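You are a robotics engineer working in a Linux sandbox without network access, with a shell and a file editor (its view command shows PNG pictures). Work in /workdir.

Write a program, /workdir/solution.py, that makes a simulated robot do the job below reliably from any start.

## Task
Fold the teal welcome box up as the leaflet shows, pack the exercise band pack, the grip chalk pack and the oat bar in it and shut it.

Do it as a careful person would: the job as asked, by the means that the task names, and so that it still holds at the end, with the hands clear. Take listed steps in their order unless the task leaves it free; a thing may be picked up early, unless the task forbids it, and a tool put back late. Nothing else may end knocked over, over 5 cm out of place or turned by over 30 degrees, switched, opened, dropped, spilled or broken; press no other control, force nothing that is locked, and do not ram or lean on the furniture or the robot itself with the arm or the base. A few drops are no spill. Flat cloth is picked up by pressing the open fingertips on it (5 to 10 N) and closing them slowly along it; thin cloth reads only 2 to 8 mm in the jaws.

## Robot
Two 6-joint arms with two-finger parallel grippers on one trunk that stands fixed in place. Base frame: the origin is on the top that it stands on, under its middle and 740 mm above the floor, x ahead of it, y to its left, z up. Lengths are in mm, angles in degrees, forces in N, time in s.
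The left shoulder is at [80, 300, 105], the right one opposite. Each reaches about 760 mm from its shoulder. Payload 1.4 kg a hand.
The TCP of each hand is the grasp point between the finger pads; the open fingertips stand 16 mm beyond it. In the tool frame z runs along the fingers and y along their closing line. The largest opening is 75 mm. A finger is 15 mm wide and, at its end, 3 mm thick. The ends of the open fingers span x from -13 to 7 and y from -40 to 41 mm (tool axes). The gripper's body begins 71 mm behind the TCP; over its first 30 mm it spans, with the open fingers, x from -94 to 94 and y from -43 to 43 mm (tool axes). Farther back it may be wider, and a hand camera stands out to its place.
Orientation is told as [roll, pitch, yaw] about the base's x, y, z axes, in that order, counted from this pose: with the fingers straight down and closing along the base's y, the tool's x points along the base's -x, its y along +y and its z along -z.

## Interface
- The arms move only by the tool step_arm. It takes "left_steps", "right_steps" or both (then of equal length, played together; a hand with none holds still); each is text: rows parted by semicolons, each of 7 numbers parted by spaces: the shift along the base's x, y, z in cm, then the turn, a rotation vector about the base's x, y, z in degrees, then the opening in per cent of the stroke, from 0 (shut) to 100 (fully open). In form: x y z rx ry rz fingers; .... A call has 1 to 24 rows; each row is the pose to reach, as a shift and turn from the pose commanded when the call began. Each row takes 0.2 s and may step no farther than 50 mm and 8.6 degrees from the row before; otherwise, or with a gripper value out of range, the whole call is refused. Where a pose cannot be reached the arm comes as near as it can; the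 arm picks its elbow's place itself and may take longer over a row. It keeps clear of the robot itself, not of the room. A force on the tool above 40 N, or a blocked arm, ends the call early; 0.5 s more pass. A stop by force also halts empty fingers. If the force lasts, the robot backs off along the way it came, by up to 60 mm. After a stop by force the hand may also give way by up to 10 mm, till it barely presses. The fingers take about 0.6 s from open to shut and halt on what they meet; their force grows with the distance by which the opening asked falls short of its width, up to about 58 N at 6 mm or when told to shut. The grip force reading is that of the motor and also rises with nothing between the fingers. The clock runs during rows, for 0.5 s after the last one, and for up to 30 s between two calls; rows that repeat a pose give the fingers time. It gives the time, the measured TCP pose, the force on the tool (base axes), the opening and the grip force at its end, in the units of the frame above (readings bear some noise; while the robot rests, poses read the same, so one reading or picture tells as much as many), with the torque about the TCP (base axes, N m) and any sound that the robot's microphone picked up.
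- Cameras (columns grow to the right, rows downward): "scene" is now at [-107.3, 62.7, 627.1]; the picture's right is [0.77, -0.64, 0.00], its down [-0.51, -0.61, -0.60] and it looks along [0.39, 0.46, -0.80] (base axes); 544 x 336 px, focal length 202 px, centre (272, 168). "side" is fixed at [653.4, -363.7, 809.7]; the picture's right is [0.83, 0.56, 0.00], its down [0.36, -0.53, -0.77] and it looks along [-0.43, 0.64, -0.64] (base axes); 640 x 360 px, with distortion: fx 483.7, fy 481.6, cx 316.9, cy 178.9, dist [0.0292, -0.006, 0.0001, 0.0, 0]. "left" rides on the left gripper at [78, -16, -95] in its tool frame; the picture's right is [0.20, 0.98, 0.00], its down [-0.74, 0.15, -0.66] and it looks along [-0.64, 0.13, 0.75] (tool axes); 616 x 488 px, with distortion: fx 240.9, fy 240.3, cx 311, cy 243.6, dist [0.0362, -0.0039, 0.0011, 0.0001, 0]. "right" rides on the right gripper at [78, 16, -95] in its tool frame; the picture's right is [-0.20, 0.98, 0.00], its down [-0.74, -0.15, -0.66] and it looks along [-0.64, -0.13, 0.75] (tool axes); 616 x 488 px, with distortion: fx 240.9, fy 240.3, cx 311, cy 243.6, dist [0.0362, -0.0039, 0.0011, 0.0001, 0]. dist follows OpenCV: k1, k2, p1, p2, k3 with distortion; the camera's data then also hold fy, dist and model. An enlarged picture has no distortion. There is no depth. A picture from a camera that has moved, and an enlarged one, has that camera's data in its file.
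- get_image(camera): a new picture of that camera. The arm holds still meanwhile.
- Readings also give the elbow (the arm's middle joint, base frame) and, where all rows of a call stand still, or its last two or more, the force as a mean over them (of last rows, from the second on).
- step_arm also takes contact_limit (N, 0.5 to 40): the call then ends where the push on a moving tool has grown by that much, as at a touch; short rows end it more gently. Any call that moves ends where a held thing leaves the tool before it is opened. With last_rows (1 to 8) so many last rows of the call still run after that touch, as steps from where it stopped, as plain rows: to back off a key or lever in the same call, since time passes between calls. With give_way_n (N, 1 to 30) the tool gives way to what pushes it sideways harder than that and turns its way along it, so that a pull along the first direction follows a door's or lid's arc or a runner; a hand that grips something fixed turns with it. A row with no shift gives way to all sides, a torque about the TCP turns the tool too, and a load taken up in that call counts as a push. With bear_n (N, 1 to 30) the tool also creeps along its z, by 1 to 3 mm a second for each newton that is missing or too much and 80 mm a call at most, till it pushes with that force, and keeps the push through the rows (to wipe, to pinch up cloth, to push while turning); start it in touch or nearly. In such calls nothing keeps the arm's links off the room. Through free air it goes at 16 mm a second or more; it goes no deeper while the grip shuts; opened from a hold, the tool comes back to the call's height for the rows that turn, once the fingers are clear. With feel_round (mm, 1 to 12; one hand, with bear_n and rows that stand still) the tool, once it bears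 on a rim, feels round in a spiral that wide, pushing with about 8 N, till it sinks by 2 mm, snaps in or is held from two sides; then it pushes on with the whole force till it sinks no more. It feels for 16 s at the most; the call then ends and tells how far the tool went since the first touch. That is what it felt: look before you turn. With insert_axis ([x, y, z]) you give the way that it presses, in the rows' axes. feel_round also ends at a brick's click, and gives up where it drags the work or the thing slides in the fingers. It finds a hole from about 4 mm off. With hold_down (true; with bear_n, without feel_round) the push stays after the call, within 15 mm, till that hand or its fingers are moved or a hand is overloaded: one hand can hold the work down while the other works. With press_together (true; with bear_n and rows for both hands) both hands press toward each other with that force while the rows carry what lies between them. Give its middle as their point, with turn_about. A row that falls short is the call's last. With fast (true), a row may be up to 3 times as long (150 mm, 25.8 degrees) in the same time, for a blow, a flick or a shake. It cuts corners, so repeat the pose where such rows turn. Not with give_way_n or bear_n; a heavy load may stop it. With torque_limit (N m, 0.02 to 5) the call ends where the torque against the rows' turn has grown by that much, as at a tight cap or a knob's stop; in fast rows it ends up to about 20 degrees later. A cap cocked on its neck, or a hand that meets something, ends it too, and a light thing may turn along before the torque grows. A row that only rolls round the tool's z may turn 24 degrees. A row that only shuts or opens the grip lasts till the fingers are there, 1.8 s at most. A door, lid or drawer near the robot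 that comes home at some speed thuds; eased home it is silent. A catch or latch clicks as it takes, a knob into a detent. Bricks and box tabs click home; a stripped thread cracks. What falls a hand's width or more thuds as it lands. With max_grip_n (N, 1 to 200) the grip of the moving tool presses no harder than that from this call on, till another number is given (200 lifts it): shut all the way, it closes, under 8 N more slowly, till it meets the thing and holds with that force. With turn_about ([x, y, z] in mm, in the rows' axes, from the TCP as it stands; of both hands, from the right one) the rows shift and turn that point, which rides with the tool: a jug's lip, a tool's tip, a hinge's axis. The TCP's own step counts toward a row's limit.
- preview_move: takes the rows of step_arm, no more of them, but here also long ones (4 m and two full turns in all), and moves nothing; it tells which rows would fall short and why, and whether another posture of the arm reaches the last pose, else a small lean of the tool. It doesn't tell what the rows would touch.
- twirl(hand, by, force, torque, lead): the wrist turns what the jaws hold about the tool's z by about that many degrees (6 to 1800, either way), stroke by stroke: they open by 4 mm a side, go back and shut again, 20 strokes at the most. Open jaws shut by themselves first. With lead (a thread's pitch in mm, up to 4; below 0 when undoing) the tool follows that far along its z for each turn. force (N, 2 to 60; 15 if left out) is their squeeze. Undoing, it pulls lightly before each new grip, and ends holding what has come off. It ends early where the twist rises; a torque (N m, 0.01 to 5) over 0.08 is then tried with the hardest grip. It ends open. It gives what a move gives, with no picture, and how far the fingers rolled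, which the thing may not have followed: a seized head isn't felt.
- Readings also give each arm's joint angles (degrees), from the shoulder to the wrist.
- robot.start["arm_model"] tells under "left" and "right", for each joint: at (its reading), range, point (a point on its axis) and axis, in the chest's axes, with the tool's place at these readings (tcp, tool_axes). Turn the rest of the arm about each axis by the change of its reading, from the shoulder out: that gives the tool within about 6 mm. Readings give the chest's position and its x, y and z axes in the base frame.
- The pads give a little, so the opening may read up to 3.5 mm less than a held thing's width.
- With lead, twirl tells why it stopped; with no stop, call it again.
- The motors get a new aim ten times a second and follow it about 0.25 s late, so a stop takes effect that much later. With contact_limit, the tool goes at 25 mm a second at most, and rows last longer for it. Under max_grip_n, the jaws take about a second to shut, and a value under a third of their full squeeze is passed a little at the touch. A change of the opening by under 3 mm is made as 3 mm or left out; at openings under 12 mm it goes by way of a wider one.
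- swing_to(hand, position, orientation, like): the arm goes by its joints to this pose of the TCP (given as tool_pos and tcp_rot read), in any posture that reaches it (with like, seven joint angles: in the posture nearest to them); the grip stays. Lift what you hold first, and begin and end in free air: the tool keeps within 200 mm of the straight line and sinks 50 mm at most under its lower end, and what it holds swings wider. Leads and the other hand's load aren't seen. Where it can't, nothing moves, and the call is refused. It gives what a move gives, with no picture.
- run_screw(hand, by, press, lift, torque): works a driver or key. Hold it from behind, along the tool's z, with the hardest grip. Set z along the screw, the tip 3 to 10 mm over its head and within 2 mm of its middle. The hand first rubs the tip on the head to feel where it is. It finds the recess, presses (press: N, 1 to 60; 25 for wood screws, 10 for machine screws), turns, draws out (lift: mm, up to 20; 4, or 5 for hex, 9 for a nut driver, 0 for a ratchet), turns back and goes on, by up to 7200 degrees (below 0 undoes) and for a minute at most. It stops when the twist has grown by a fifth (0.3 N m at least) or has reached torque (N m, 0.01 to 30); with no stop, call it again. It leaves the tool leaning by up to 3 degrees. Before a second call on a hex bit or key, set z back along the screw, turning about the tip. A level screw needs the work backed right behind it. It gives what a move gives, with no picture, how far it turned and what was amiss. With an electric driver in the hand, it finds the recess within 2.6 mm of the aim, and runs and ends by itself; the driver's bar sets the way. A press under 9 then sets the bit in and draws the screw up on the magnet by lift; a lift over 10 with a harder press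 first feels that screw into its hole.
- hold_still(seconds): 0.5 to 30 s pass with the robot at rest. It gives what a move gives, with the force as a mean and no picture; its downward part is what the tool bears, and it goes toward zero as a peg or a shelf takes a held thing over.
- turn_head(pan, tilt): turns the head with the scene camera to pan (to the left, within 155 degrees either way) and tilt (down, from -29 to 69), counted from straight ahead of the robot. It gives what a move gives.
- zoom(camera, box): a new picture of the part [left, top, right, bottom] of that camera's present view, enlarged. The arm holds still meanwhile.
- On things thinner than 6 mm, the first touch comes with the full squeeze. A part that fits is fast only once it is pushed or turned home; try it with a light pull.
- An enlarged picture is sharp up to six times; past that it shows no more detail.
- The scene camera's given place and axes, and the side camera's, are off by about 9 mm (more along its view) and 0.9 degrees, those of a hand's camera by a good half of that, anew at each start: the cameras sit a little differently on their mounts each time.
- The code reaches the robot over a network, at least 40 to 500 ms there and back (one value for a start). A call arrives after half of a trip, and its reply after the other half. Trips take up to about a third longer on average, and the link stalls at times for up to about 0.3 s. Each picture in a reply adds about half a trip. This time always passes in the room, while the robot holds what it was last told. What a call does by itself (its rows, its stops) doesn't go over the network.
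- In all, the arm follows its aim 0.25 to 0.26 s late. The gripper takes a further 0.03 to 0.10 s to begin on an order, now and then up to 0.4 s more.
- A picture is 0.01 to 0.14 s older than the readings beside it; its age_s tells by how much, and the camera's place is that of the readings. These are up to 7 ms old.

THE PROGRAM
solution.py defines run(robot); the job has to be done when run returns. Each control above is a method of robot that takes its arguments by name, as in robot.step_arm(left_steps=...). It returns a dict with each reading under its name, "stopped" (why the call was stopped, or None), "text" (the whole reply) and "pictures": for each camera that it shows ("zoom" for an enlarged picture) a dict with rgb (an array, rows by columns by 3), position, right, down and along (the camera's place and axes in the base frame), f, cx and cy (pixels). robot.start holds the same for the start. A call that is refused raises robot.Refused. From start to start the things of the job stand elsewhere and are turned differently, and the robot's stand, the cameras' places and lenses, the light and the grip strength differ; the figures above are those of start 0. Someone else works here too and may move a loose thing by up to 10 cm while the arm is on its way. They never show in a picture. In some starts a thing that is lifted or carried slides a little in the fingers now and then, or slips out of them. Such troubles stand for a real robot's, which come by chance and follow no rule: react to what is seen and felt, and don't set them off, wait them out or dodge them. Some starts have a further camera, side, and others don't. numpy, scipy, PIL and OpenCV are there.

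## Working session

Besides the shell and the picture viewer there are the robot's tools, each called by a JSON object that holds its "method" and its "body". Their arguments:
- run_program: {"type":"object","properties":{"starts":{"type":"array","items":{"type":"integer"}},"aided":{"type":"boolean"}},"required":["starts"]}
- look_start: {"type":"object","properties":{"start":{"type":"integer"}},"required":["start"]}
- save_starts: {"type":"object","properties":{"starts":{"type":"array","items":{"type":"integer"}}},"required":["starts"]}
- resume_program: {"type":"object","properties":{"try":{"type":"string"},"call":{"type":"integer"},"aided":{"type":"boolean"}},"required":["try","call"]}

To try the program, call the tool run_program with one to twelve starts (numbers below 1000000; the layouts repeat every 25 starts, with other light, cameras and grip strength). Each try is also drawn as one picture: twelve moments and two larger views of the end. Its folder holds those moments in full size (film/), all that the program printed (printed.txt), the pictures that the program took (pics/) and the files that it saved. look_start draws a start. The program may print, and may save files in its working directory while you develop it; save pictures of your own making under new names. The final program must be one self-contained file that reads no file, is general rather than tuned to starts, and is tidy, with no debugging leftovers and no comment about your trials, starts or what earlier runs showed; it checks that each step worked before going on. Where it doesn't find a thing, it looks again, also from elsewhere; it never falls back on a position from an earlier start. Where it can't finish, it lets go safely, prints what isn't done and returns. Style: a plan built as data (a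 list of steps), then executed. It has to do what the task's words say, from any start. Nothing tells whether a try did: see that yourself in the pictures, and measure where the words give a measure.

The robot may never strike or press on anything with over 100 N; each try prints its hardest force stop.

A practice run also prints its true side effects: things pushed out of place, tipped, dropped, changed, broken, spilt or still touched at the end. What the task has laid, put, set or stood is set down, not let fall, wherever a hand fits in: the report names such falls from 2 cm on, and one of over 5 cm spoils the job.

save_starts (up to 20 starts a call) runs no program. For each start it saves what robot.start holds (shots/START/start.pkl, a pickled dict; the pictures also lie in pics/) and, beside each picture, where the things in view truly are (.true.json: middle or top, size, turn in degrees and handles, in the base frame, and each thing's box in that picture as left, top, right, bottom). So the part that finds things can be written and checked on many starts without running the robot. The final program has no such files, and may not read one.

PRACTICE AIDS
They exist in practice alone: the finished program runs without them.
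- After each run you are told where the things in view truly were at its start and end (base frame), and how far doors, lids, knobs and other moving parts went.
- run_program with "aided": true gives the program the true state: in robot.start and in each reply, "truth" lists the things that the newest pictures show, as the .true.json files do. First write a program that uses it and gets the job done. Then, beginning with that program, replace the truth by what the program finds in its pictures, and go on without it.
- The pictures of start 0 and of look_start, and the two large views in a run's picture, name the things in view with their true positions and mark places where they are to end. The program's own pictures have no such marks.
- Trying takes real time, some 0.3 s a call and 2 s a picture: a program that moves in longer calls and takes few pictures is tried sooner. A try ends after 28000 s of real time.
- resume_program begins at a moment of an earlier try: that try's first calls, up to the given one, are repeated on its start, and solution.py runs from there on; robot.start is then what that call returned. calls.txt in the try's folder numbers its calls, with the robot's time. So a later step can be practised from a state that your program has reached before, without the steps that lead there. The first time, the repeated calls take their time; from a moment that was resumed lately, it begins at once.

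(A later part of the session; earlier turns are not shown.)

```bash
cd /workdir; ls; wc -l src/*.py exp/*.py tools/*.py; cat mk.sh
```

```text
__pycache__
exp
mk.sh
pics
runs
shots
solution.py
src
start0
tmp
tools
   99 src/a_geom.py
  256 src/b_arm.py
   29 src/box0.py
  304 src/c_vis.py
  202 src/d_cal.py
   45 src/dev.py
   90 src/e_act.py
  135 src/f_fold.py
   94 src/lib0.py
   14 src/tips0.py
   37 src/vis0.py
   16 exp/e1.py
   16 exp/e10.py
    8 exp/e11.py
    4 exp/e12.py
   21 exp/e13.py
   23 exp/e14.py
   11 exp/e15.py
   13 exp/e16.py
    8 exp/e2.py
   23 exp/e3.py
   19 exp/e4.py
   14 exp/e5.py
   21 exp/e6.py
   17 exp/e7.py
   13 exp/e8.py
   13 exp/e9.py
   13 tools/edge.py
   19 tools/mont.py
   43 tools/off.py
   80 tools/plan.py
   16 tools/rect.py
   13 tools/truth.py
 1729 total
#!/bin/bash
cd /workdir; cat src/[a-z]_*.py src/dev.py "$@" > solution.py && python3 -m py_compile solution.py
```

```bash
cd /workdir; cat src/a_geom.py src/b_arm.py
```

```text
from functools import lru_cache

import cv2
import numpy as np
from scipy.optimize import least_squares
from scipy.spatial.transform import Rotation

HANDS = ("left", "right")
SIGN = {"left": 1, "right": -1}
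EX, EY, EZ = np.eye(3)
DOWN = np.diag([-1.0, 1.0, -1.0])


class Trouble(Exception):
    """A step did not work."""


# ------------------------------------------------------------------ geometry

def vec(*a):
    return np.array(a, float)


def unit(v):
    v = np.asarray(v, float)
    return v / np.linalg.norm(v)


def rot(v):
    """Rotation matrix of a rotation vector in degrees."""
    return cv2.Rodrigues(np.radians(np.asarray(v, float)))[0]


def rotvec(R):
    return np.degrees(Rotation.from_matrix(R).as_rotvec())


def rot_z(a):
    return rot([0, 0, a])


def sind(a):
    return np.sin(np.radians(a))


def cosd(a):
    return np.cos(np.radians(a))


def heading(v):
    return np.degrees(np.arctan2(v[1], v[0]))


def wrap(a):
    return (a + 180) % 360 - 180


def frame(z, y):
    """Tool axes with the fingers along z, closing as nearly along y as can be."""
    z, y = unit(z), np.asarray(y, float)
    y = unit(y - z * (y @ z))
    return np.column_stack([np.cross(y, z), y, z])


def pointing(azimuth, tilt, roll):
    """Tool axes: the fingers lean by tilt toward azimuth. At roll 0 they close in the plane of that lean,
    with the camera to the right of it."""
    return rot_z(azimuth) @ rot([0, -tilt, 0]) @ rot_z(90 + roll) @ DOWN


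def project(cam, P):
    d = np.asarray(P, float) - cam["position"]
    z = np.maximum(d @ cam["along"], 1.0)
    x, y = d @ cam["right"] / z, d @ cam["down"] / z
    if cam.get("dist") is not None:
        k1, k2, p1, p2, _ = cam["dist"]
        r2 = np.minimum(x * x + y * y, 4.0)
        k = 1 + k1 * r2 + k2 * r2 * r2
        x, y = x * k + 2 * p1 * x * y + p2 * (r2 + 2 * x * x), y * k + p1 * (r2 + 2 * y * y) + 2 * p2 * x * y
    return np.stack([cam["cx"] + cam["f"] * x, cam["cy"] + cam.get("fy", cam["f"]) * y], -1)


def cam_axes(cam):
    return np.column_stack([cam["right"], cam["down"], cam["along"]])


def placed(cam, p, A):
    return dict(cam, position=p, right=A[:, 0], down=A[:, 1], along=A[:, 2])


def shifted(cam, x):
    """The camera moved by x[:3] and turned by x[3:6], in base axes."""
    return placed(cam, cam["position"] + x[:3], rot(x[3:6]) @ cam_axes(cam))


def sample(img, uv):
    uv = uv.astype(np.float32) - 0.5
    return cv2.remap(img, uv[..., 0], uv[..., 1], cv2.INTER_LINEAR, borderValue=(np.nan,) * 3)


# ---------------------------------------------------------------------- arms

JOINTS = [0, 1, 3, 4, 5, 6]
TIP = 16.0
# Spread of an arm's unknown errors: camera mount, joint zeros, foot, joint scales, sag.
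ARM_SPREAD = np.r_[[6] * 3, [0.4] * 3, 1, 1, 1, 2, 2, 2, 6, 6, 2.5, 0.5, 0.8, 0.3, 0.6, 1.5, 0.6, 0.6, 0.5, 0.3, 0.12, 0.15]
STIFFNESS = vec(80, 80, 80, 10, 10, 10)
PLAY = vec(0.16, 0.07, 0.04, 0.05, 0.07, 0.07)
HAND_BALLS = np.array([[-3, 0, 4, 13], [-14, 0, -18, 22], [-20, 0, -45, 30], [-55, 0, -50, 30], [-43, 0, -115, 33], [-43, 0, -155, 34],
                       [90, 0, -111, 32], [45, 0, -118, 18], [10, 0, -120, 14], [-80, 0, -98, 20]]
                      + [[x, y, -73, 26] for x in (-12, -43, -74) for y in (-25, 25)], float)
POST_BALLS = np.array([[0, 0, 20, 50]] + [[-0.2 * z, 0, z, 28] for z in range(70, 500, 40)], float)


def room(a, b):
    """The least distance between two sets of balls."""
    return (np.linalg.norm(a[:, None, :3] - b[None, :, :3], axis=2) - a[:, None, 3] - b[None, :, 3]).min()


class Arm:
    """One arm: its model, its measured errors and what it was last told."""

    def __init__(self, hand, start):
        m = start["arm_model"][hand]
        chest = np.round(np.array(start["chest position"]) / 5) * 5
        self.hand = hand
        self.at = np.array(m["at"])[JOINTS]
        self.lo, self.hi = (np.array(m["range"])[JOINTS] + [1.5, -1.5]).T
        self.points = np.array(m["point"])[JOINTS] + chest
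        self.axes = np.array([unit(m["axis"][j]) for j in JOINTS])
        self.tcp = np.array(m["tcp"]) + chest
        self.tool = frame(m["tool_axes"][2], m["tool_axes"][1])
        cam = start["pictures"][hand]
        self.lens = {k: v for k, v in cam.items() if k != "rgb"}
        self.mount = self.tool.T @ (cam["position"] - self.tcp), self.tool.T @ cam_axes(cam)
        self.err = np.zeros(len(ARM_SPREAD))
        self.q = self.at.copy()          # joints as read
        self.aim = self.at.copy()        # joints as wanted
        self.told = self.at.copy()       # joints as commanded
        self.way = np.zeros(6)           # the way each joint last moved, -1 to 1
        self.lag = np.ones((2, 6))       # friction lag as a share of the usual one, for each way
        self.grip = 100.0
        self.push = np.zeros(3)          # the force that the fingertips are to exert

    def chain(self, q):
        """Tool pose, joint points and joint axes of the faultless arm."""
        R, t, P, A = np.eye(3), np.zeros(3), [], []
        for point, axis, a in zip(self.points, self.axes, np.radians(q - self.at)):
            P.append(R @ point + t)
            A.append(R @ axis)
            R = R @ cv2.Rodrigues(axis * a)[0]
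            t = P[-1] - R @ point
        return R @ self.tcp + t, R @ self.tool, np.array(P), np.array(A)

    def load(self, q):
        """Rough gravity torques at the shoulder and the elbow."""
        upper, fore, tool = sind(q[1]), sind(q[1] + q[2] - 13), sind(q[1] + q[2] + q[3])
        elbow = 5.0 * fore + 1.0 * tool
        return vec(elbow + 8.5 * upper, elbow)

    def pose(self, q=None, err=None, way=None):
        """Where the tool truly is at these joint readings."""
        q, e = self.q if q is None else q, self.err if err is None else err
        true = q + e[6:12] + e[18:24] * (q - self.at) / 90
        true[1:3] += e[24:26] * (self.load(q) - [7, 5])
        if way is not None:
            true -= PLAY * way
        p, R = self.chain(true)[:2]
        B = rot(e[15:18])
        return B @ (p - self.points[0]) + self.points[0] + e[12:15], B @ R

    def tip(self, q=None):
        """The point between the fingertips, and the tool's axes."""
        p, R = self.pose(q)
        return p + R[:, 2] * TIP, R

    def camera(self, q=None, err=None, way=None):
        e = self.err if err is None else err
        p, R = self.pose(q, e, way)
        return p + R @ (self.mount[0] + e[:3]), R @ rot(e[3:6]) @ self.mount[1]

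    def solve(self, p, R, q=None, turn_weight=150.0):
        """Joint readings that bring the fingertips to a pose, and by how much they miss it."""
        q = np.array(self.aim if q is None else q)
        w = np.r_[1, 1, 1, [turn_weight] * 3]
        for _ in range(40):
            at, A = self.tip(q)
            miss = np.r_[p - at, cv2.Rodrigues(R @ A.T)[0].ravel()] * w
            if np.abs(miss).max() < 0.05:
                break
            t, A, points, axes = self.chain(q)
            jac = np.vstack([np.cross(axes, t + A[:, 2] * TIP - points).T, axes.T]) * w[:, None]
            slope = jac.T @ miss
            jac[:, ((q <= self.lo) & (slope < 0)) | ((q >= self.hi) & (slope > 0))] = 0
            step = np.degrees(np.linalg.solve(jac.T @ jac + 10 * np.eye(6), jac.T @ miss))
            if np.abs(step).max() < 0.003:
                break
            q = np.clip(q + step * min(1, 20 / np.abs(step).max()), self.lo, self.hi)
        return q, np.linalg.norm(miss)

    def reach(self, p, R):
        """Like solve, but from a natural posture instead of the present one."""
        yaw = heading(p - 190 * R[:, 2] - self.points[0])
        q = vec(yaw * self.axes[0][2], 10, 100, 60, 90, 0)
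        roll = wrap(heading(rot_z(-yaw) @ R[:, 1]) - 90) * self.axes[5][2]
        q[5] = np.clip(roll, -110, 110)
        return self.solve(np.asarray(p, float), R, q)

    def spheres(self, q):
        """Balls (x, y, z, radius) that roughly fill the hand, and those that fill the arm up to the forearm."""
        p, R, P, A = self.chain(q)
        hand = [[*(p + R @ ball[:3]), ball[3]] for ball in HAND_BALLS]
        hand += [[*P[3], 38], [*(P[4] + A[4] * 20 * np.sign(A[4] @ (P[4] - P[5]))), 38]]
        limbs = [[*(P[0] * [1, 1, 0] + [0, 0, 45]), 42]]
        limbs += [[*(P[1] + (P[2] - P[1]) * t), 37] for t in np.linspace(0, 1, 7)]
        limbs += [[*(P[2] + (P[3] - P[2]) * t), 35] for t in (0.2, 0.4, 0.6, 0.8)]
        return np.array(hand), np.array(limbs)

    def friction(self, q):
        """The usual lag of each joint behind its command."""
        shoulder, elbow = np.abs(self.load(q))
        return vec(0.5, 0.45 + 0.1 * shoulder, 0.6 + 0.1 * elbow, 0.92, 0.95, 0.97)

    def command(self, q, way, push):
        """The joints to command so that the arm stands at q and its fingertips exert push."""
        p, R, points, axes = self.chain(q)
        torque = np.cross(axes, p + R[:, 2] * TIP - points) @ push / 1000
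        return q + np.degrees(torque / STIFFNESS) + way * self.friction(q) * np.where(way > 0, self.lag[1], self.lag[0])

    def give(self, direction):
        """How far the fingertips yield to one newton along a direction."""
        p, R, points, axes = self.chain(self.aim)
        return float(((np.cross(axes, p + R[:, 2] * TIP - points) @ direction) ** 2 / STIFFNESS).sum() / 1000)

    def learn(self, moved):
        """Refine the friction lag from where a free move came to rest."""
        lag = (self.told - self.q) * self.way / self.friction(self.q)
        for j in np.nonzero((np.abs(moved) > 1.5) & (np.abs(self.way) > 0.99) & (np.abs(lag - 1) < 0.9))[0]:
            k = int(self.way[j] > 0)
            gap = lag[j] - self.lag[k, j]
            self.lag[k, j] += 0.3 * gap
            self.lag[1 - k, j] += 0.1 * gap

    def line(self, poses, step=25.0, turn=6.0):
        """Rows (joints, opening, push) along straight lines through poses (p, R[, opening[, push]])."""
        q, grip, push, rows = self.aim, self.grip, self.push, []
        p, R = self.tip(q)
        for goal in poses:
            grip = goal[2] if len(goal) > 2 and goal[2] is not None else grip
            before, push = push, np.array(goal[3] if len(goal) > 3 else (0, 0, 0), float)
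            dp, dr = goal[0] - p, rotvec(goal[1] @ R.T)
            n = int(max(np.linalg.norm(dp) / step, np.linalg.norm(dr) / turn) * 0.999) + 1
            for k in range(1, n + 1):
                q, miss = self.solve(p + dp * k / n, rot(dr * k / n) @ R, q, 40.0)
                if miss > 12:
                    raise Trouble(f"the {self.hand} arm does not reach {np.round(goal[0])}")
                rows.append((q, grip, before + (push - before) * k / n))
            p, R = goal[:2]
        return rows

    def arc(self, goal, grip=None, start=None):
        """Rows that turn all joints evenly to the goal's joints."""
        start = self.aim if start is None else start
        ends = [self.chain(start + (goal - start) * k / 6)[:2] for k in range(7)]
        n = max(max(np.linalg.norm(b[0] - a[0]) / 36, np.linalg.norm(rotvec(b[1] @ a[1].T)) / 6.5)
                for a, b in zip(ends, ends[1:]))
        n = int(6 * n) + 1
        return [(start + (goal - start) * k / n, self.grip if grip is None else grip, np.zeros(3)) for k in range(1, n + 1)]


class Body:
    """The robot: plays joint rows on both arms and keeps the newest readings."""

    def __init__(self, robot):
        self.robot = robot
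        self.arms = {h: Arm(h, robot.start) for h in HANDS}
        self.reply = robot.start
        self.heard = ""

    def note(self, reply):
        self.reply = reply
        self.heard += reply["text"].lower()
        for h, arm in self.arms.items():
            arm.q = np.array(reply[h + "_joint angles"])[JOINTS]
        return reply

    def gap(self, hand):
        return self.reply[hand + "_finger_gap"]

    def clearance(self, hand, q, other=None):
        """Room between an arm at joints q and the rest of the robot."""
        mate = self.arms["right" if hand == "left" else "left"]
        own, limbs = self.arms[hand].spheres(q)
        rest = np.vstack([*mate.spheres(mate.aim if other is None else other), POST_BALLS])
        return min(room(own, limbs[:7]), room(np.vstack([own, limbs]), rest))

    def play(self, free=False, **rows):
        """Play rows, each joint led by its friction lag. With free, nothing is being touched."""
        options = {k: rows.pop(k) for k in list(rows) if k not in HANDS}
        n = max(len(r) for r in rows.values())
        last = {h: (self.arms[h].aim, self.arms[h].told, self.arms[h].way) for h in rows}
        began = {h: self.arms[h].aim for h in rows}
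        plan = []
        for k in range(n):
            goal, parts = {}, 1
            for h, r in rows.items():
                arm, (q0, told0, way) = self.arms[h], last[h][:3]
                q, grip, push = r[min(k, len(r) - 1)]
                way = np.clip(way + (q - q0) / 0.12, -1, 1)
                goal[h] = (q, arm.command(q, way, push), way, grip, push)
                (p0, R0), (p1, R1) = arm.chain(told0)[:2], arm.chain(goal[h][1])[:2]
                parts = max(parts, int(max(np.linalg.norm(p1 - p0) / 47, np.linalg.norm(rotvec(R1 @ R0.T)) / 8.3)) + 1)
            for i in range(1, parts + 1):
                plan.append({h: (*(a + (b - a) * i / parts for a, b in zip(last[h][:2], goal[h][:2])), *goal[h][2:])
                             for h in rows})
            last = goal
        for k in range(0, len(plan), 24):
            part, text = plan[k:k + 24], {}
            for h in rows:
                arm = self.arms[h]
                p0, R0 = arm.chain(arm.told)[:2]
                poses = [(*arm.chain(row[h][1])[:2], row[h][3]) for row in part]
                text[h + "_steps"] = "; ".join(
                    " ".join(f"{v:.3f}" for v in (*(p - p0) / 10, *rotvec(R @ R0.T), np.clip(g, 0, 100))) for p, R, g in poses)
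            reply = self.note(self.robot.step_arm(**text, **options))
            stopped = reply["stopped"] or ("out of reach" if "out of reach" in reply["text"] else None)
            for h in rows:
                arm = self.arms[h]
                arm.aim, arm.told, arm.way, arm.grip, arm.push = part[-1][h]
                if stopped:
                    arm.aim, arm.told, arm.way, arm.push = arm.q.copy(), arm.q.copy(), np.zeros(6), np.zeros(3)
            if stopped:
                return stopped
        if free:
            for h in rows:
                self.arms[h].learn(self.arms[h].aim - began[h])
        return None

    def trim(self, *hands, within=1.2):
        """Nudge free hands that came to rest off their aim."""
        for _ in range(3):
            rows = {}
            for h in hands:
                arm = self.arms[h]
                off = arm.aim - arm.q
                if np.linalg.norm(arm.tip(arm.aim)[0] - arm.tip()[0]) > within or np.abs(off).max() > 1.0:
                    for j in np.nonzero((off * arm.way > 0.08) & (np.abs(arm.way) > 0.99))[0]:
                        k = int(arm.way[j] > 0)
                        arm.lag[k, j] = min(2.0, arm.lag[k, j] + abs(off[j]) / arm.friction(arm.q)[j])
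                    arm.way = np.where(np.abs(off) > 0.08, np.sign(off), 0.5 * arm.way)
                    rows[h] = [(arm.aim, arm.grip, arm.push)]
            if not rows:
                return
            self.play(**rows)
```

```bash
cd /workdir; cat src/c_vis.py src/d_cal.py
```

```text
# ----------------------------------------------------------------- the blank
# Box axes: origin under the middle of the floor, x toward the lid, z up.

EAR = [(57.5, 85), (57.5, 130.5), (61, 134.2), (94, 134.2), (108.5, 109.5), (109.5, 85)]
FRONT_EAR = [(-x, y) for x, y in EAR]
WING = [(114.5, 77.2), (117, 87), (123, 96), (132, 105), (143, 114), (160, 125), (193, 125), (210, 77.2)]
NOTCH = [(-101, 0), (-102.5, 5.5), (-106, 9.3), (-111.5, 11)]
TUCK_END = [(216, 72), (250, 72), (259, 69.6), (265.6, 63), (268, 54), (268, 0)]
HALF_OUTLINE = [
    NOTCH + [(-111.5, 85)] + FRONT_EAR[:0:-1],
    [(-55.5, 136), (-55.5, 146.3), (-51.5, 146.3), (-48.5, 208), (-39, 208)], [(-18, 208), (18, 208)],
    [(39, 208), (48.5, 208), (51.5, 146.3), (55.5, 146.3), (55.5, 136)],
    EAR[1:], WING[1:] + [(216, 77.2)] + TUCK_END,
    [(-17, 79), (-17, 83.6), (-39.5, 83.6), (-39.5, 79), (-17, 79)],
    [(17, 79), (39.5, 79), (39.5, 83.6), (17, 83.6), (17, 79)]]


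def box_panels():
    """Each panel's parent, a point on its crease, the crease's axis, and its outline in the flat blank."""
    def both(half):
        return half + [(x, -y) for x, y in half[::-1] if y]

    panels = {"floor": (None, (0, 0), EY, both([(-54, 88.3), (54, 88.3)])),
              "front": ("floor", (-54, 0), EY, both(NOTCH + [(-111.5, 85), (-54, 85)])),
              "back": ("floor", (54, 0), -EY, both([(54, 85), (112.2, 85)])),
              "lid": ("back", (112.2, 0), -EY, both([(112.2, 77.2), (216, 77.2)])),
              "tuck": ("lid", (216, 0), -EY, both(TUCK_END))}
    for h, s in SIGN.items():
        for name, parent, outline in (
                ("front ear", "front", FRONT_EAR), ("back ear", "back", EAR), ("wing", "lid", WING),
                ("wall", "floor", [(-55.5, 88.3), (-55.5, 146.3), (55.5, 146.3), (55.5, 88.3)]),
                ("top", h + " wall", [(-51.5, 146.3), (-51.5, 153.1), (51.5, 153.1), (51.5, 146.3)]),
                ("inner", h + " top", [(-51.5, 153.1), (-48.5, 208), (48.5, 208), (51.5, 153.1)])):
            panels[f"{h} {name}"] = (parent, (0, s * outline[0][1]), s * EX, [(x, s * y) for x, y in outline])
    return panels


PANELS = box_panels()


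def panel_pose(name, folds):
    """The turn and shift that take a panel from the flat blank to where it is with creases bent by folds."""
    parent, point, axis, _ = PANELS[name]
    if parent is None:
        return np.eye(3), np.zeros(3)
    (A, t), R, pivot = panel_pose(parent, folds), rot(axis * folds.get(name, 0)), vec(*point, 1.5)
    return A @ R, A @ (pivot - R @ pivot) + t


def on_panel(name, folds, *P):
    R, t = panel_pose(name, folds)
    return R @ vec(*P) + t


def flat_outline():
    """Points along the cut edges of the flat blank, with their outward normals."""
    points, normals = [], []
    for line in HALF_OUTLINE:
        for a, b in zip(np.array(line, float), np.array(line[1:], float)):
            n, t = max(1, round(np.linalg.norm(b - a) / 5)), unit(b - a)
            for k in range(n):
                for s in (1, -1):
                    points.append([*((a + (b - a) * (k + 0.5) / n) * [1, s]), 3])
                    normals.append([-t[1], t[0] * s, 0])
    return np.array(points), np.array(normals)


FLAT_POINTS, FLAT_NORMALS = flat_outline()


def panel_rims():
    """Each panel's mask, and points round both its faces with their outward normals and whether the edge is cut."""
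    masks, rims = {}, {}
    for name, (_, _, _, outline) in PANELS.items():
        outline = np.array(outline, float)
        masks[name] = cv2.fillPoly(np.zeros((1200, 1200), np.uint8), [np.round(outline * 2 + 600).astype(np.int32)], 1)
        turning = np.sign(cv2.contourArea(outline.astype(np.float32), True))
        rim = []
        for a, b in zip(outline, np.roll(outline, -1, 0)):
            n, t = max(1, round(np.linalg.norm(b - a) / 5)), unit(b - a) * turning
            rim += [[*(a + (b - a) * (k + 0.5) / n), z, t[1], -t[0], 0] for k in range(n) for z in (0, 3)]
        rims[name] = np.array(rim)
    return masks, rims


MASKS, RIMS = panel_rims()
OUTSIDE = {name: cv2.distanceTransform(1 - mask, cv2.DIST_L2, 5) / 2 for name, mask in MASKS.items()}


@lru_cache
def hand_points(hand, gap):
    """Points on a hand's surface, in tool axes from the fingertips. A finger is a triangle with its straight edge at +x."""
    def block(*spans):
        return np.stack(np.meshgrid(*[np.linspace(a, b, int((b - a) / 12) + 2) for a, b in spans]), -1).reshape(-1, 3)

    fingers = []
    for z in (0, 5, 10, 16, 22, 29, 36, 44, 52, 60, 68, 78):
        wide, thick = np.interp(z, (0, 8, 52, 68), (5, 13, 60, 93)), np.interp(z, (0, 20, 30, 65), (2.5, 5.5, 9, 27))
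        fingers += [(x, s * (gap / 2 + y), -z) for s in (1, -1) for y in (0, thick) for x in np.linspace(-wide, 7, int(wide / 12) + 2)]
    motor = [(31 * cosd(a) - 43, 31 * sind(a), -z) for a in range(0, 360, 24) for z in range(110, 215, 13)]
    side = -18 * SIGN[hand]
    stalk = [(x, side * x / 85 + y, x / 12 - z) for x in range(-10, 80, 10) for y in (-6, 6) for z in (132, 143)]
    return np.vstack([fingers, block((-93, 7), (-45, 45), (-103, -79)), block((-92, -70), (-17, 17), (-127, -110)), motor,
                      stalk, block((74, 106), (side - 15, side + 15), (-143, -111))])


def card_room(points, folds):
    """The least distance from points in box axes to the card."""
    least = np.inf
    for name in PANELS:
        R, t = panel_pose(name, folds)
        P = (points - t) @ R
        inside = np.clip(P[:, :2], -299, 299)
        u, v = (inside * 2 + 600.5).astype(int).T
        least = min(least, np.hypot(OUTSIDE[name][v, u] + np.abs(P[:, :2] - inside).max(1), P[:, 2] - 1.5).min() - 1.5)
    return least


def first_card(origin, points, poses):
    """For rays through points: how far along each the first card lies (1 at the point), and whether it shows a face."""
    near, face = np.full(len(points), np.inf), np.zeros(len(points), bool)
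    for name, (R, t) in poses.items():
        o, d = (origin - t) @ R, (points - origin) @ R
        for z in (0, 3):
            s = (z - o[2]) / np.where(np.abs(d[:, 2]) < 1e-6, 1e-6, d[:, 2])
            u, v = np.clip((o[:2] + s[:, None] * d[:, :2]) * 2 + 600.5, 0, 1199).astype(int).T
            hit = (MASKS[name][v, u] > 0) & (s > 0) & (s < near)
            near[hit], face[hit] = s[hit], (o[2] > 1.5) == (z == 3)
    return near, face


def rim_points(folds, chosen=None):
    """The rim points of the folded box and their normals and tangents, all or only the chosen."""
    parts = []
    for name, rim in RIMS.items():
        R, t = panel_pose(name, folds)
        parts.append(np.hstack([rim[:, :3] @ R.T + t, rim[:, 3:] @ R.T, np.cross(EZ, rim[:, 3:]) @ R.T]))
    parts = np.vstack(parts)
    return np.split(parts if chosen is None else parts[chosen], 3, axis=1)


RIM_PANEL = np.array([name for name, rim in RIMS.items() for _ in rim])


def seen_rims(cam, folds, balls):
    """Which rim points show as an edge of the teal, with no ball of the arms before them."""
    poses, origin = {name: panel_pose(name, folds) for name in PANELS}, cam["position"]
    P, N, T = rim_points(folds)
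    rays = (P - origin) / np.linalg.norm(P - origin, axis=1)[:, None]
    out = np.cross(rays, T)
    slant = (out * N).sum(1)
    out *= (np.sign(slant) / np.linalg.norm(out, axis=1))[:, None]
    near, face = first_card(origin, P - N * 1.0, poses)
    seen = face & (np.abs(near - 1) < 0.002) & first_card(origin, P - out * 3, poses)[1]
    for step in (0.9, 1.8):
        seen &= ~first_card(origin, P + out * step, poses)[1]
    for *middle, radius in balls:
        d = vec(*middle) - origin
        along = rays @ d
        seen &= (d @ d - along ** 2 > (radius + 4) ** 2) | (along > np.linalg.norm(P - origin, axis=1) + radius)
    return np.nonzero(seen)[0]


def teal_maps(rgb):
    """How teal each pixel is, whether it counts as card, and its brightness."""
    r, g, b = cv2.split(cv2.GaussianBlur(rgb.astype(np.float32), (0, 0), 0.7))
    total, teal = r + g + b + 12, (g + b) / 2 - r
    card = (2 * teal / total > 0.27) & ((b - g) / total < 0.2) & ((g - b) / total < 0.13)
    return teal, card.astype(np.float32), total / 3


def find_edges(maps, cam, P, N, T, span):
    """For outline points P with normals N and tangents T, the nearest place across the outline where the card ends."""
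    teal, card, light = maps
    uv = project(cam, P)
    t = project(cam, P + T * 0.5) - uv
    n = np.column_stack([t[:, 1], -t[:, 0]])
    n /= np.linalg.norm(n, axis=1)[:, None] + 1e-9
    n *= np.sign(((project(cam, P + N * 0.5) - uv) * n).sum(1))[:, None]
    d = P - cam["position"]
    ok = (d @ cam["along"] > 0.45 * np.linalg.norm(d, axis=1)) & (uv > 2).all(1) & (uv < vec(*teal.shape[::-1]) - 2).all(1)
    s = np.arange(-span - 3, span + 3.1, 0.5)
    grid = np.where(ok[:, None, None], uv[:, None] + n[:, None] * s[None, :, None], 0)
    T, C, L = sample(teal, grid), sample(card, grid) > 0.5, sample(light, grid)
    hit = np.zeros(C.shape, bool)
    hit[:, 6:-7] = C[:, 6:-7] & ~C[:, 7:-6] & C[:, 2:-11] & ~C[:, 10:-3]
    nearest = np.where(hit, np.abs(s), 1e3).argmin(1)
    ok &= hit.any(1)
    off = np.zeros(len(P))
    for i in np.nonzero(ok)[0]:
        j = nearest[i]
        a = T[i, j - 6:j + 8]
        half = (a[:4].mean() + a[-4:].min()) / 2
        k = np.argmax(a < half)
        hidden = a[-4:].min() > -3 and L[i, j + 6] < 0.8 * L[i, j - 5]
        if np.isnan(a).any() or hidden or k == 0:
            ok[i] = False
        else:
            off[i] = s[j - 7 + k] + 0.5 * (a[k - 1] - half) / (a[k - 1] - a[k])
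    return ok, uv + n * off[:, None], n


def fit_outline(cam, place, spread, spans):
    """Fit a picture to the flat blank. place(x) gives the camera in box axes for parameters x.

    Returns x, its information matrix, and the count of outline points that agree."""
    maps, x, spread = teal_maps(cam["rgb"]), np.zeros(len(spread)), np.asarray(spread, float)
    for span in spans:
        ok, found, n = find_edges(maps, place(x), FLAT_POINTS, FLAT_NORMALS, np.cross(EZ, FLAT_NORMALS), span)

        def miss(x):
            return ((project(place(x), FLAT_POINTS[ok]) - found[ok]) * n[ok]).sum(1)

        scale = max(0.5, span / 5)
        for _ in range(4):
            r = miss(x)
            jac = np.column_stack([(miss(x + d) - r) / 0.01 for d in np.eye(len(x)) * 0.01])
            w = 1 / (1 + (r / scale) ** 2) / scale ** 2 / (4 if span > 6 else 1)
            info = jac.T @ (jac * w[:, None])
            x = x - np.linalg.solve(info + np.diag(spread ** -2), jac.T @ (w * r) + x / spread ** 2)
    return x, info, int((np.abs(miss(x)) < 1).sum())


def fit_box(cam, box, folds, spread, balls, spans):
    """Fit the box's place and the angles of the creases named in spread to a picture.

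    Returns the place, the angles, their standard errors, and for each panel the rim points that agree and that should show."""
    maps, names = teal_maps(cam["rgb"]), list(spread)[1:]
    spread = np.r_[spread["box"], [spread[n] for n in names]]
    x = np.zeros(len(spread))

    def state(x):
        return in_box(cam, box + x[:3]), {**folds, **{n: folds.get(n, 0) + v for n, v in zip(names, x[3:])}}

    for span in spans:
        view, bent = state(x)
        R = rot_z(-box[2] - x[2])
        seen = seen_rims(view, bent, np.column_stack([(balls[:, :3] - [*(box + x[:3])[:2], 0]) @ R.T, balls[:, 3]]))
        ok, found, n = find_edges(maps, view, *rim_points(bent, seen), span)

        def miss(x):
            view, bent = state(x)
            return ((project(view, rim_points(bent, seen[ok])[0]) - found[ok]) * n[ok]).sum(1)

        scale = max(0.7, span / 5)
        jac = np.column_stack([(miss(x + d) - miss(x)) / 0.01 for d in np.eye(len(x)) * 0.01])
        for _ in range(4):
            r = miss(x)
            w = 1 / (1 + (r / scale) ** 2) / scale ** 2 / 4
            info = jac.T @ (jac * w[:, None]) + np.diag(spread ** -2.0)
            x = x - np.linalg.solve(info, jac.T @ (w * r) + x / spread ** 2)
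    agree = RIM_PANEL[seen[ok][np.abs(miss(x)) < 1.5]]
    errors = dict(zip(["x", "y", "yaw"] + names, np.sqrt(np.diag(np.linalg.inv(info)))))
    return box + x[:3], state(x)[1], errors, {name: ((agree == name).sum(), (RIM_PANEL[seen] == name).sum()) for name in PANELS}


def in_box(cam, box):
    """The camera in the axes of a box that stands at (x, y, yaw)."""
    R = rot_z(-box[2])
    return placed(cam, R @ (cam["position"] - [box[0], box[1], 0]), R @ cam_axes(cam))


def search_blank(cam):
    """Rough (x, y, yaw) of the flat blank: the turn and shift that best cover the teal on the table."""
    cell, x0, y0, n = 4.0, -200.0, -400.0, (190, 290)
    X, Y = np.meshgrid(x0 + cell * np.arange(n[0]), y0 + cell * np.arange(n[1]), indexing="ij")
    uv = project(cam, np.dstack([X, Y, X * 0 + 3]))
    teal, card, light = (np.nan_to_num(sample(m, uv)) for m in teal_maps(cam["rgb"]))
    evidence = (card - (teal < -0.12 * light)).astype(np.float32)
    half = np.array([p for line in HALF_OUTLINE[:6] for p in line], float)
    shape = np.vstack([half, half[::-1] * [1, -1]])
    best, r = (0, None), 76
    padded = np.pad(evidence, r)
    for yaw in range(-180, 180, 3):
        model = np.zeros((2 * r + 1, 2 * r + 1), np.float32)
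        cv2.fillPoly(model, [np.round((shape @ rot_z(yaw)[:2, :2].T)[:, ::-1] / cell + r).astype(np.int32)], 1)
        score = cv2.matchTemplate(padded, 2 * model - cv2.dilate(model, np.ones((9, 9))), cv2.TM_CCORR) / model.sum()
        i, j = np.unravel_index(score.argmax(), score.shape)
        if score[i, j] > best[0]:
            best = (score[i, j], vec(x0 + cell * i, y0 + cell * j, yaw))
    return best[1] if best[0] > 0.45 else None


def find_tip(cam, p, R, side):
    """The pixel of the apex of one open finger, seen against something lighter."""
    red = cv2.GaussianBlur(cam["rgb"][..., 0].astype(np.float32), (0, 0), 0.6)
    origin = project(cam, p + R @ [0, 39 * side, TIP])
    d = unit(origin - project(cam, p + R @ [0, 40 * side, -4])) * cam["f"] / 135
    across = vec(-d[1], d[0])
    A, B = np.meshgrid(np.arange(-26, 22, 0.1), np.arange(-22, 22, 0.1), indexing="ij")
    patch = np.nan_to_num(sample(red, origin + A[..., None] * d + B[..., None] * across))
    back, finger = np.median(patch[200:]), np.percentile(patch[:60], 8)
    dark = cv2.morphologyEx((patch < (finger + back) / 2).astype(np.uint8), cv2.MORPH_OPEN, np.ones((9, 9)))
    labels = cv2.connectedComponents(dark)[1]
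    root = labels[:5][labels[:5] > 0]
    if not len(root) or back < 1.4 * finger:
        return None
    blob = labels == np.bincount(root).argmax()
    i = np.nonzero(blob.any(1))[0].max()
    if not 70 < i < 440 or blob[i - 20].sum() > 100:
        return None
    return origin + A[i, 0] * d + (B[0, 0] + 0.1 * np.nonzero(blob[i - 20:i - 5])[1].mean()) * across


# --------------------------------------------------------------- calibration

EDGE = 335
APEX = vec(4.5, 39, 16.8)
HEAD_SPREAD = vec(7, 7, 11, 0.6, 0.6, 0.6)
SPANS = (45, 35, 25, 16, 10, 6, 4, 3, 3)


class Eyes(Body):
    """The cameras, and the errors of cameras and arms as measured on the flat blank."""

    def __init__(self, robot):
        super().__init__(robot)
        self.head_err = np.zeros(6)
        self.head = {k: v for k, v in robot.start["pictures"]["scene"].items() if k != "rgb"}
        self.head_size = vec(*robot.start["pictures"]["scene"]["rgb"].shape[1::-1])
        self.places = []      # (x, y, yaw) of the blank, each time it lay somewhere new
        self.views = []
        self.tips = []
        self.box = None
        self.folds = {}       # the angle of each crease
        self.shown = {}       # for each panel, the rim points that agreed in the newest picture and that should have

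    def head_camera(self, given, err=None):
        e, A = self.head_err if err is None else err, cam_axes(given)
        return given["position"] + A @ e[:3], A @ rot(e[3:])

    def face(self, point):
        """Turn the head toward a point and return its whole picture."""
        d = point - vec(-120, 0, 620)
        self.note(self.robot.turn_head(pan=float(heading(d)), tilt=float(min(68, heading([np.hypot(*d[:2]), -d[2]])))))
        given = self.robot.get_image(camera="scene")["pictures"]["scene"]
        self.head = {k: v for k, v in given.items() if k != "rgb"}
        return placed(given, *self.head_camera(given))

    def close_up(self, point, half):
        """An enlarged head picture that reaches about half to each side of a point."""
        cam = placed(self.head, *self.head_camera(self.head))
        size = self.head_size * min(0.5, half * cam["f"] / ((point - cam["position"]) @ cam["along"]) / self.head_size[0])
        middle = np.clip(project(cam, point), size, self.head_size - size)
        given = self.robot.zoom(camera="scene", box=[int(v) for v in (*(middle - size), *(middle + size))])["pictures"]["zoom"]
        return dict(placed(given, *self.head_camera(given)), given={k: v for k, v in given.items() if k != "rgb"})

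    def hand_view(self, hand, box=None):
        arm = self.arms[hand]
        if box is None:
            given = self.robot.get_image(camera=hand)["pictures"][hand]
        else:
            given = self.robot.zoom(camera=hand, box=box)["pictures"]["zoom"]
        return placed(given, *arm.camera(way=arm.way))

    def see_tips(self, hand):
        """Measure where the open fingertips stand in the hand's own camera."""
        arm, lens = self.arms[hand], self.arms[hand].lens
        cam = placed(self.hand_view(hand, [int(lens["cx"] + d) if i % 2 == 0 else int(lens["cy"] + d)
                                           for i, d in enumerate((-125, -110, 125, 88))]), *arm.mount)
        found = [find_tip(cam, np.zeros(3), np.eye(3), side) for side in (1, -1)]
        if found[0] is None or found[1] is None or abs(np.linalg.norm(found[0] - found[1]) / cam["f"] - 0.575) > 0.08:
            return False
        del cam["rgb"]
        self.tips.append((hand, cam, np.array(found)))
        return True

    def add_view(self, source, cam, spread=(10, 10, 10, 3, 3, 3)):
        """Measure a camera's place against the flat blank and keep it for adjust."""
        start = in_box(cam, self.box)
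        x, info, agree = fit_outline(cam, lambda x: shifted(start, x), spread, SPANS)
        if agree < 70:
            return False
        found = shifted(start, x)
        floor = np.diag(vec(0.5, 0.5, 0.5, 0.12, 0.12, 0.12) ** 2) * (0.05 if source == "scene" else 1)
        weight = np.linalg.cholesky(np.linalg.inv(np.linalg.inv(info + 1e-3 * np.eye(6)) + floor)).T
        state = cam["given"] if source == "scene" else (self.arms[source].q, self.arms[source].way)
        self.views.append((source, state, len(self.places) - 1, found["position"], cam_axes(found), weight))
        return True

    def adjust(self):
        """Find the errors of head and arms, and the blank's places, that best explain all views."""
        n = len(ARM_SPREAD)
        spread = np.r_[HEAD_SPREAD, ARM_SPREAD, ARM_SPREAD]
        known = {}

        def split(x):
            e = x[:len(spread)] * spread
            return {"scene": e[:6], "left": e[6:6 + n], "right": e[6 + n:]}, x[len(spread):].reshape(-1, 3)

        def miss(x):
            errs, places = split(x)
            out = [x[:len(spread)]]
            for i, (source, state, k, p, A, weight) in enumerate(self.views):
                key = (i, errs[source].tobytes(), places[k].tobytes())
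                if key not in known:
                    at, axes = (self.head_camera(state, errs[source]) if source == "scene"
                                else self.arms[source].camera(state[0], errs[source], state[1]))
                    R = rot_z(-places[k][2])
                    turn = np.degrees(cv2.Rodrigues(R @ axes @ A.T)[0].ravel())
                    known[key] = weight @ np.r_[R @ (at - [*places[k][:2], 0]) - p, turn]
                out.append(known[key])
            for hand, cam, found in self.tips:
                e, (p, A) = errs[hand], self.arms[hand].mount
                seen = project(placed(cam, p + e[:3], rot(e[3:6]) @ A), [APEX, APEX * [1, -1, 1]])
                out.append(((seen - found) * 135 / cam["f"] / 0.3).ravel())
            return np.concatenate(out)

        x = np.r_[np.r_[self.head_err, self.arms["left"].err, self.arms["right"].err] / spread, np.ravel(self.places)]
        x = least_squares(miss, x, max_nfev=4).x
        fit = least_squares(miss, x, loss="soft_l1", f_scale=3, max_nfev=8)
        errs, places = split(fit.x)
        self.head_err, self.places, self.box = errs["scene"], list(places), places[-1].copy()
        for h in HANDS:
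            self.arms[h].err = errs[h]
        return fit

    def to_base(self, *P):
        """A point given in box axes."""
        return rot_z(self.box[2]) @ vec(*P).ravel() + [self.box[0], self.box[1], 0]

    def find_blank(self, near):
        """Find the flat blank with the head camera and take it as lying in a new place."""
        for point in (near, vec(200, 150, 0), vec(200, -50, 0), vec(150, 350, 0)):
            box = search_blank(self.face(point))
            if box is None:
                continue
            self.box = box
            self.places.append(box)
            if self.add_view("scene", self.close_up(self.to_base(50, 0, 0), 330)):
                self.adjust()
                return
            self.places.pop()
        raise Trouble("the flat box is not to be seen")

    def observe(self, spread=None, place=(8, 8, 3), at=(30, 0, 25), half=270):
        """Measure the box's place, and the creases named in spread, with the head camera."""
        balls = np.vstack([part for arm in self.arms.values() for part in arm.spheres(arm.q)])
        cam = self.close_up(self.to_base(*at), half)
        self.box, self.folds, errors, self.shown = fit_box(cam, self.box, self.folds, {"box": place, **(spread or {})}, balls, SPANS[2:])
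        print('  seen #%d' % self.robot.n, self.box, ' '.join('%s=%.0f(%.1f,%d/%d)' % (''.join(w[0] for w in n.split()), self.folds[n], errors[n], *self.shown[n]) for n in spread or {}), '|', self.robot.angles())
        return errors

    def survey(self, hand, count):
        """Look at the flat blank from a number of well spread postures of one arm."""
        arm, rng = self.arms[hand], np.random.default_rng(SIGN[hand] + 2)
        outline = FLAT_POINTS @ rot_z(self.box[2]).T + [*self.box[:2], 0]
        good = []
        for _ in range(400):
            p = self.to_base(*rng.uniform([-90, -110, 55], [90, 110, 150]))
            lean = [rng.uniform(-35, 35), rng.uniform(-55, 20), 0]
            R = rot_z(heading(p - arm.points[0])) @ rot(lean) @ rot_z(rng.uniform(-95, 95)) @ DOWN
            cam = placed(arm.lens, p + R @ arm.mount[0], R @ arm.mount[1])
            u, v = project(cam, outline).T
            if ((u > 0) & (u < 2 * cam["cx"]) & (v > 0) & (v < cam["cy"] + 15)).sum() < 110 or cam["position"][2] < 110:
                continue
            q, miss = arm.reach(p + R[:, 2] * TIP, R)
            if miss < 0.5 and np.minimum(q - arm.lo, arm.hi - q).min() > 3 and self.clearance(hand, q) > 45:
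                good.append(q)
            if len(good) >= 60:
                break
        chosen = [good[0]]
        while len(chosen) < count:
            chosen.append(max(good, key=lambda q: min(np.linalg.norm((q - c) * [1.5, 1.5, 1, 1.5, 1.5, 0.7]) for c in chosen)))
        while chosen:
            q = chosen.pop(int(np.argmin([np.abs(c - arm.aim).max() for c in chosen])))
            self.swing(hand, q)
            self.add_view(hand, self.hand_view(hand))
            if len(chosen) == count - 2:
                self.adjust()
        self.adjust()

    def box_room(self, hand, q, grip):
        """Room between a hand at joints q and the box or the table."""
        p, R = self.arms[hand].tip(q)
        points = hand_points(hand, 0.75 * grip) @ R.T + p
        least = np.where(points[:, 0] < EDGE + 5, points[:, 2], 99).min()
        if self.box is None:
            return least
        own, limbs = self.arms[hand].spheres(q)
        return min(least, *(card_room((P - [*self.box[:2], 0]) @ rot_z(self.box[2]), self.folds) - radius
                            for P, radius in ((points, 0), (np.vstack([own[-2:], limbs[-4:]])[:, :3], 36))))

    def swing(self, hand, q, grip=None):
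        """Go to joints q by the joints, arching the way as far as it takes to stay clear of the box and the robot."""
        arm, ways = self.arms[hand], []
        wide = max(arm.grip, arm.grip if grip is None else grip)
        wanted = min(30, *(self.box_room(hand, joints, wide) - 2 for joints in (q, arm.aim)))
        tight = min(15, *(self.clearance(hand, joints) - 1 for joints in (q, arm.aim)))
        tucked = (q + arm.aim) / 2
        tucked[1:5] = 25, 72, 80, 90
        for up, out, via in [(up, out, via) for via in ([], [tucked]) for up, out in (
                (0, 0), (30, 0), (60, 0), (0, 60), (100, 0), (60, 60), (100, 100), (150, 0), (150, 100))]:
            lift = vec(0, out * SIGN[hand], up)
            ends = [arm.solve(p + lift, R, joints, 40.0)[0] for joints in (arm.aim, q) for p, R in [arm.tip(joints)]]
            stations = [arm.aim, ends[0], *via, ends[1], q] if up or out else [arm.aim, *via, q]
            rows = [row for a, b in zip(stations, stations[1:]) for row in arm.arc(b, grip, a)]
            checked = [joints for (a, *_), (b, *_) in zip([(arm.aim,)] + rows, rows) for joints in ((a + b) / 2, b)]
            spare = min(min(self.box_room(hand, joints, wide) - wanted, self.clearance(hand, joints) - tight) for joints in checked)
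            ways.append((spare, rows))
            if spare >= 0:
                break
        spare, rows = max(ways, key=lambda way: way[0])
        if spare < 0: print('  tight swing', hand, spare, wanted, tight)
        return self.play(free=True, **{hand: rows})
```

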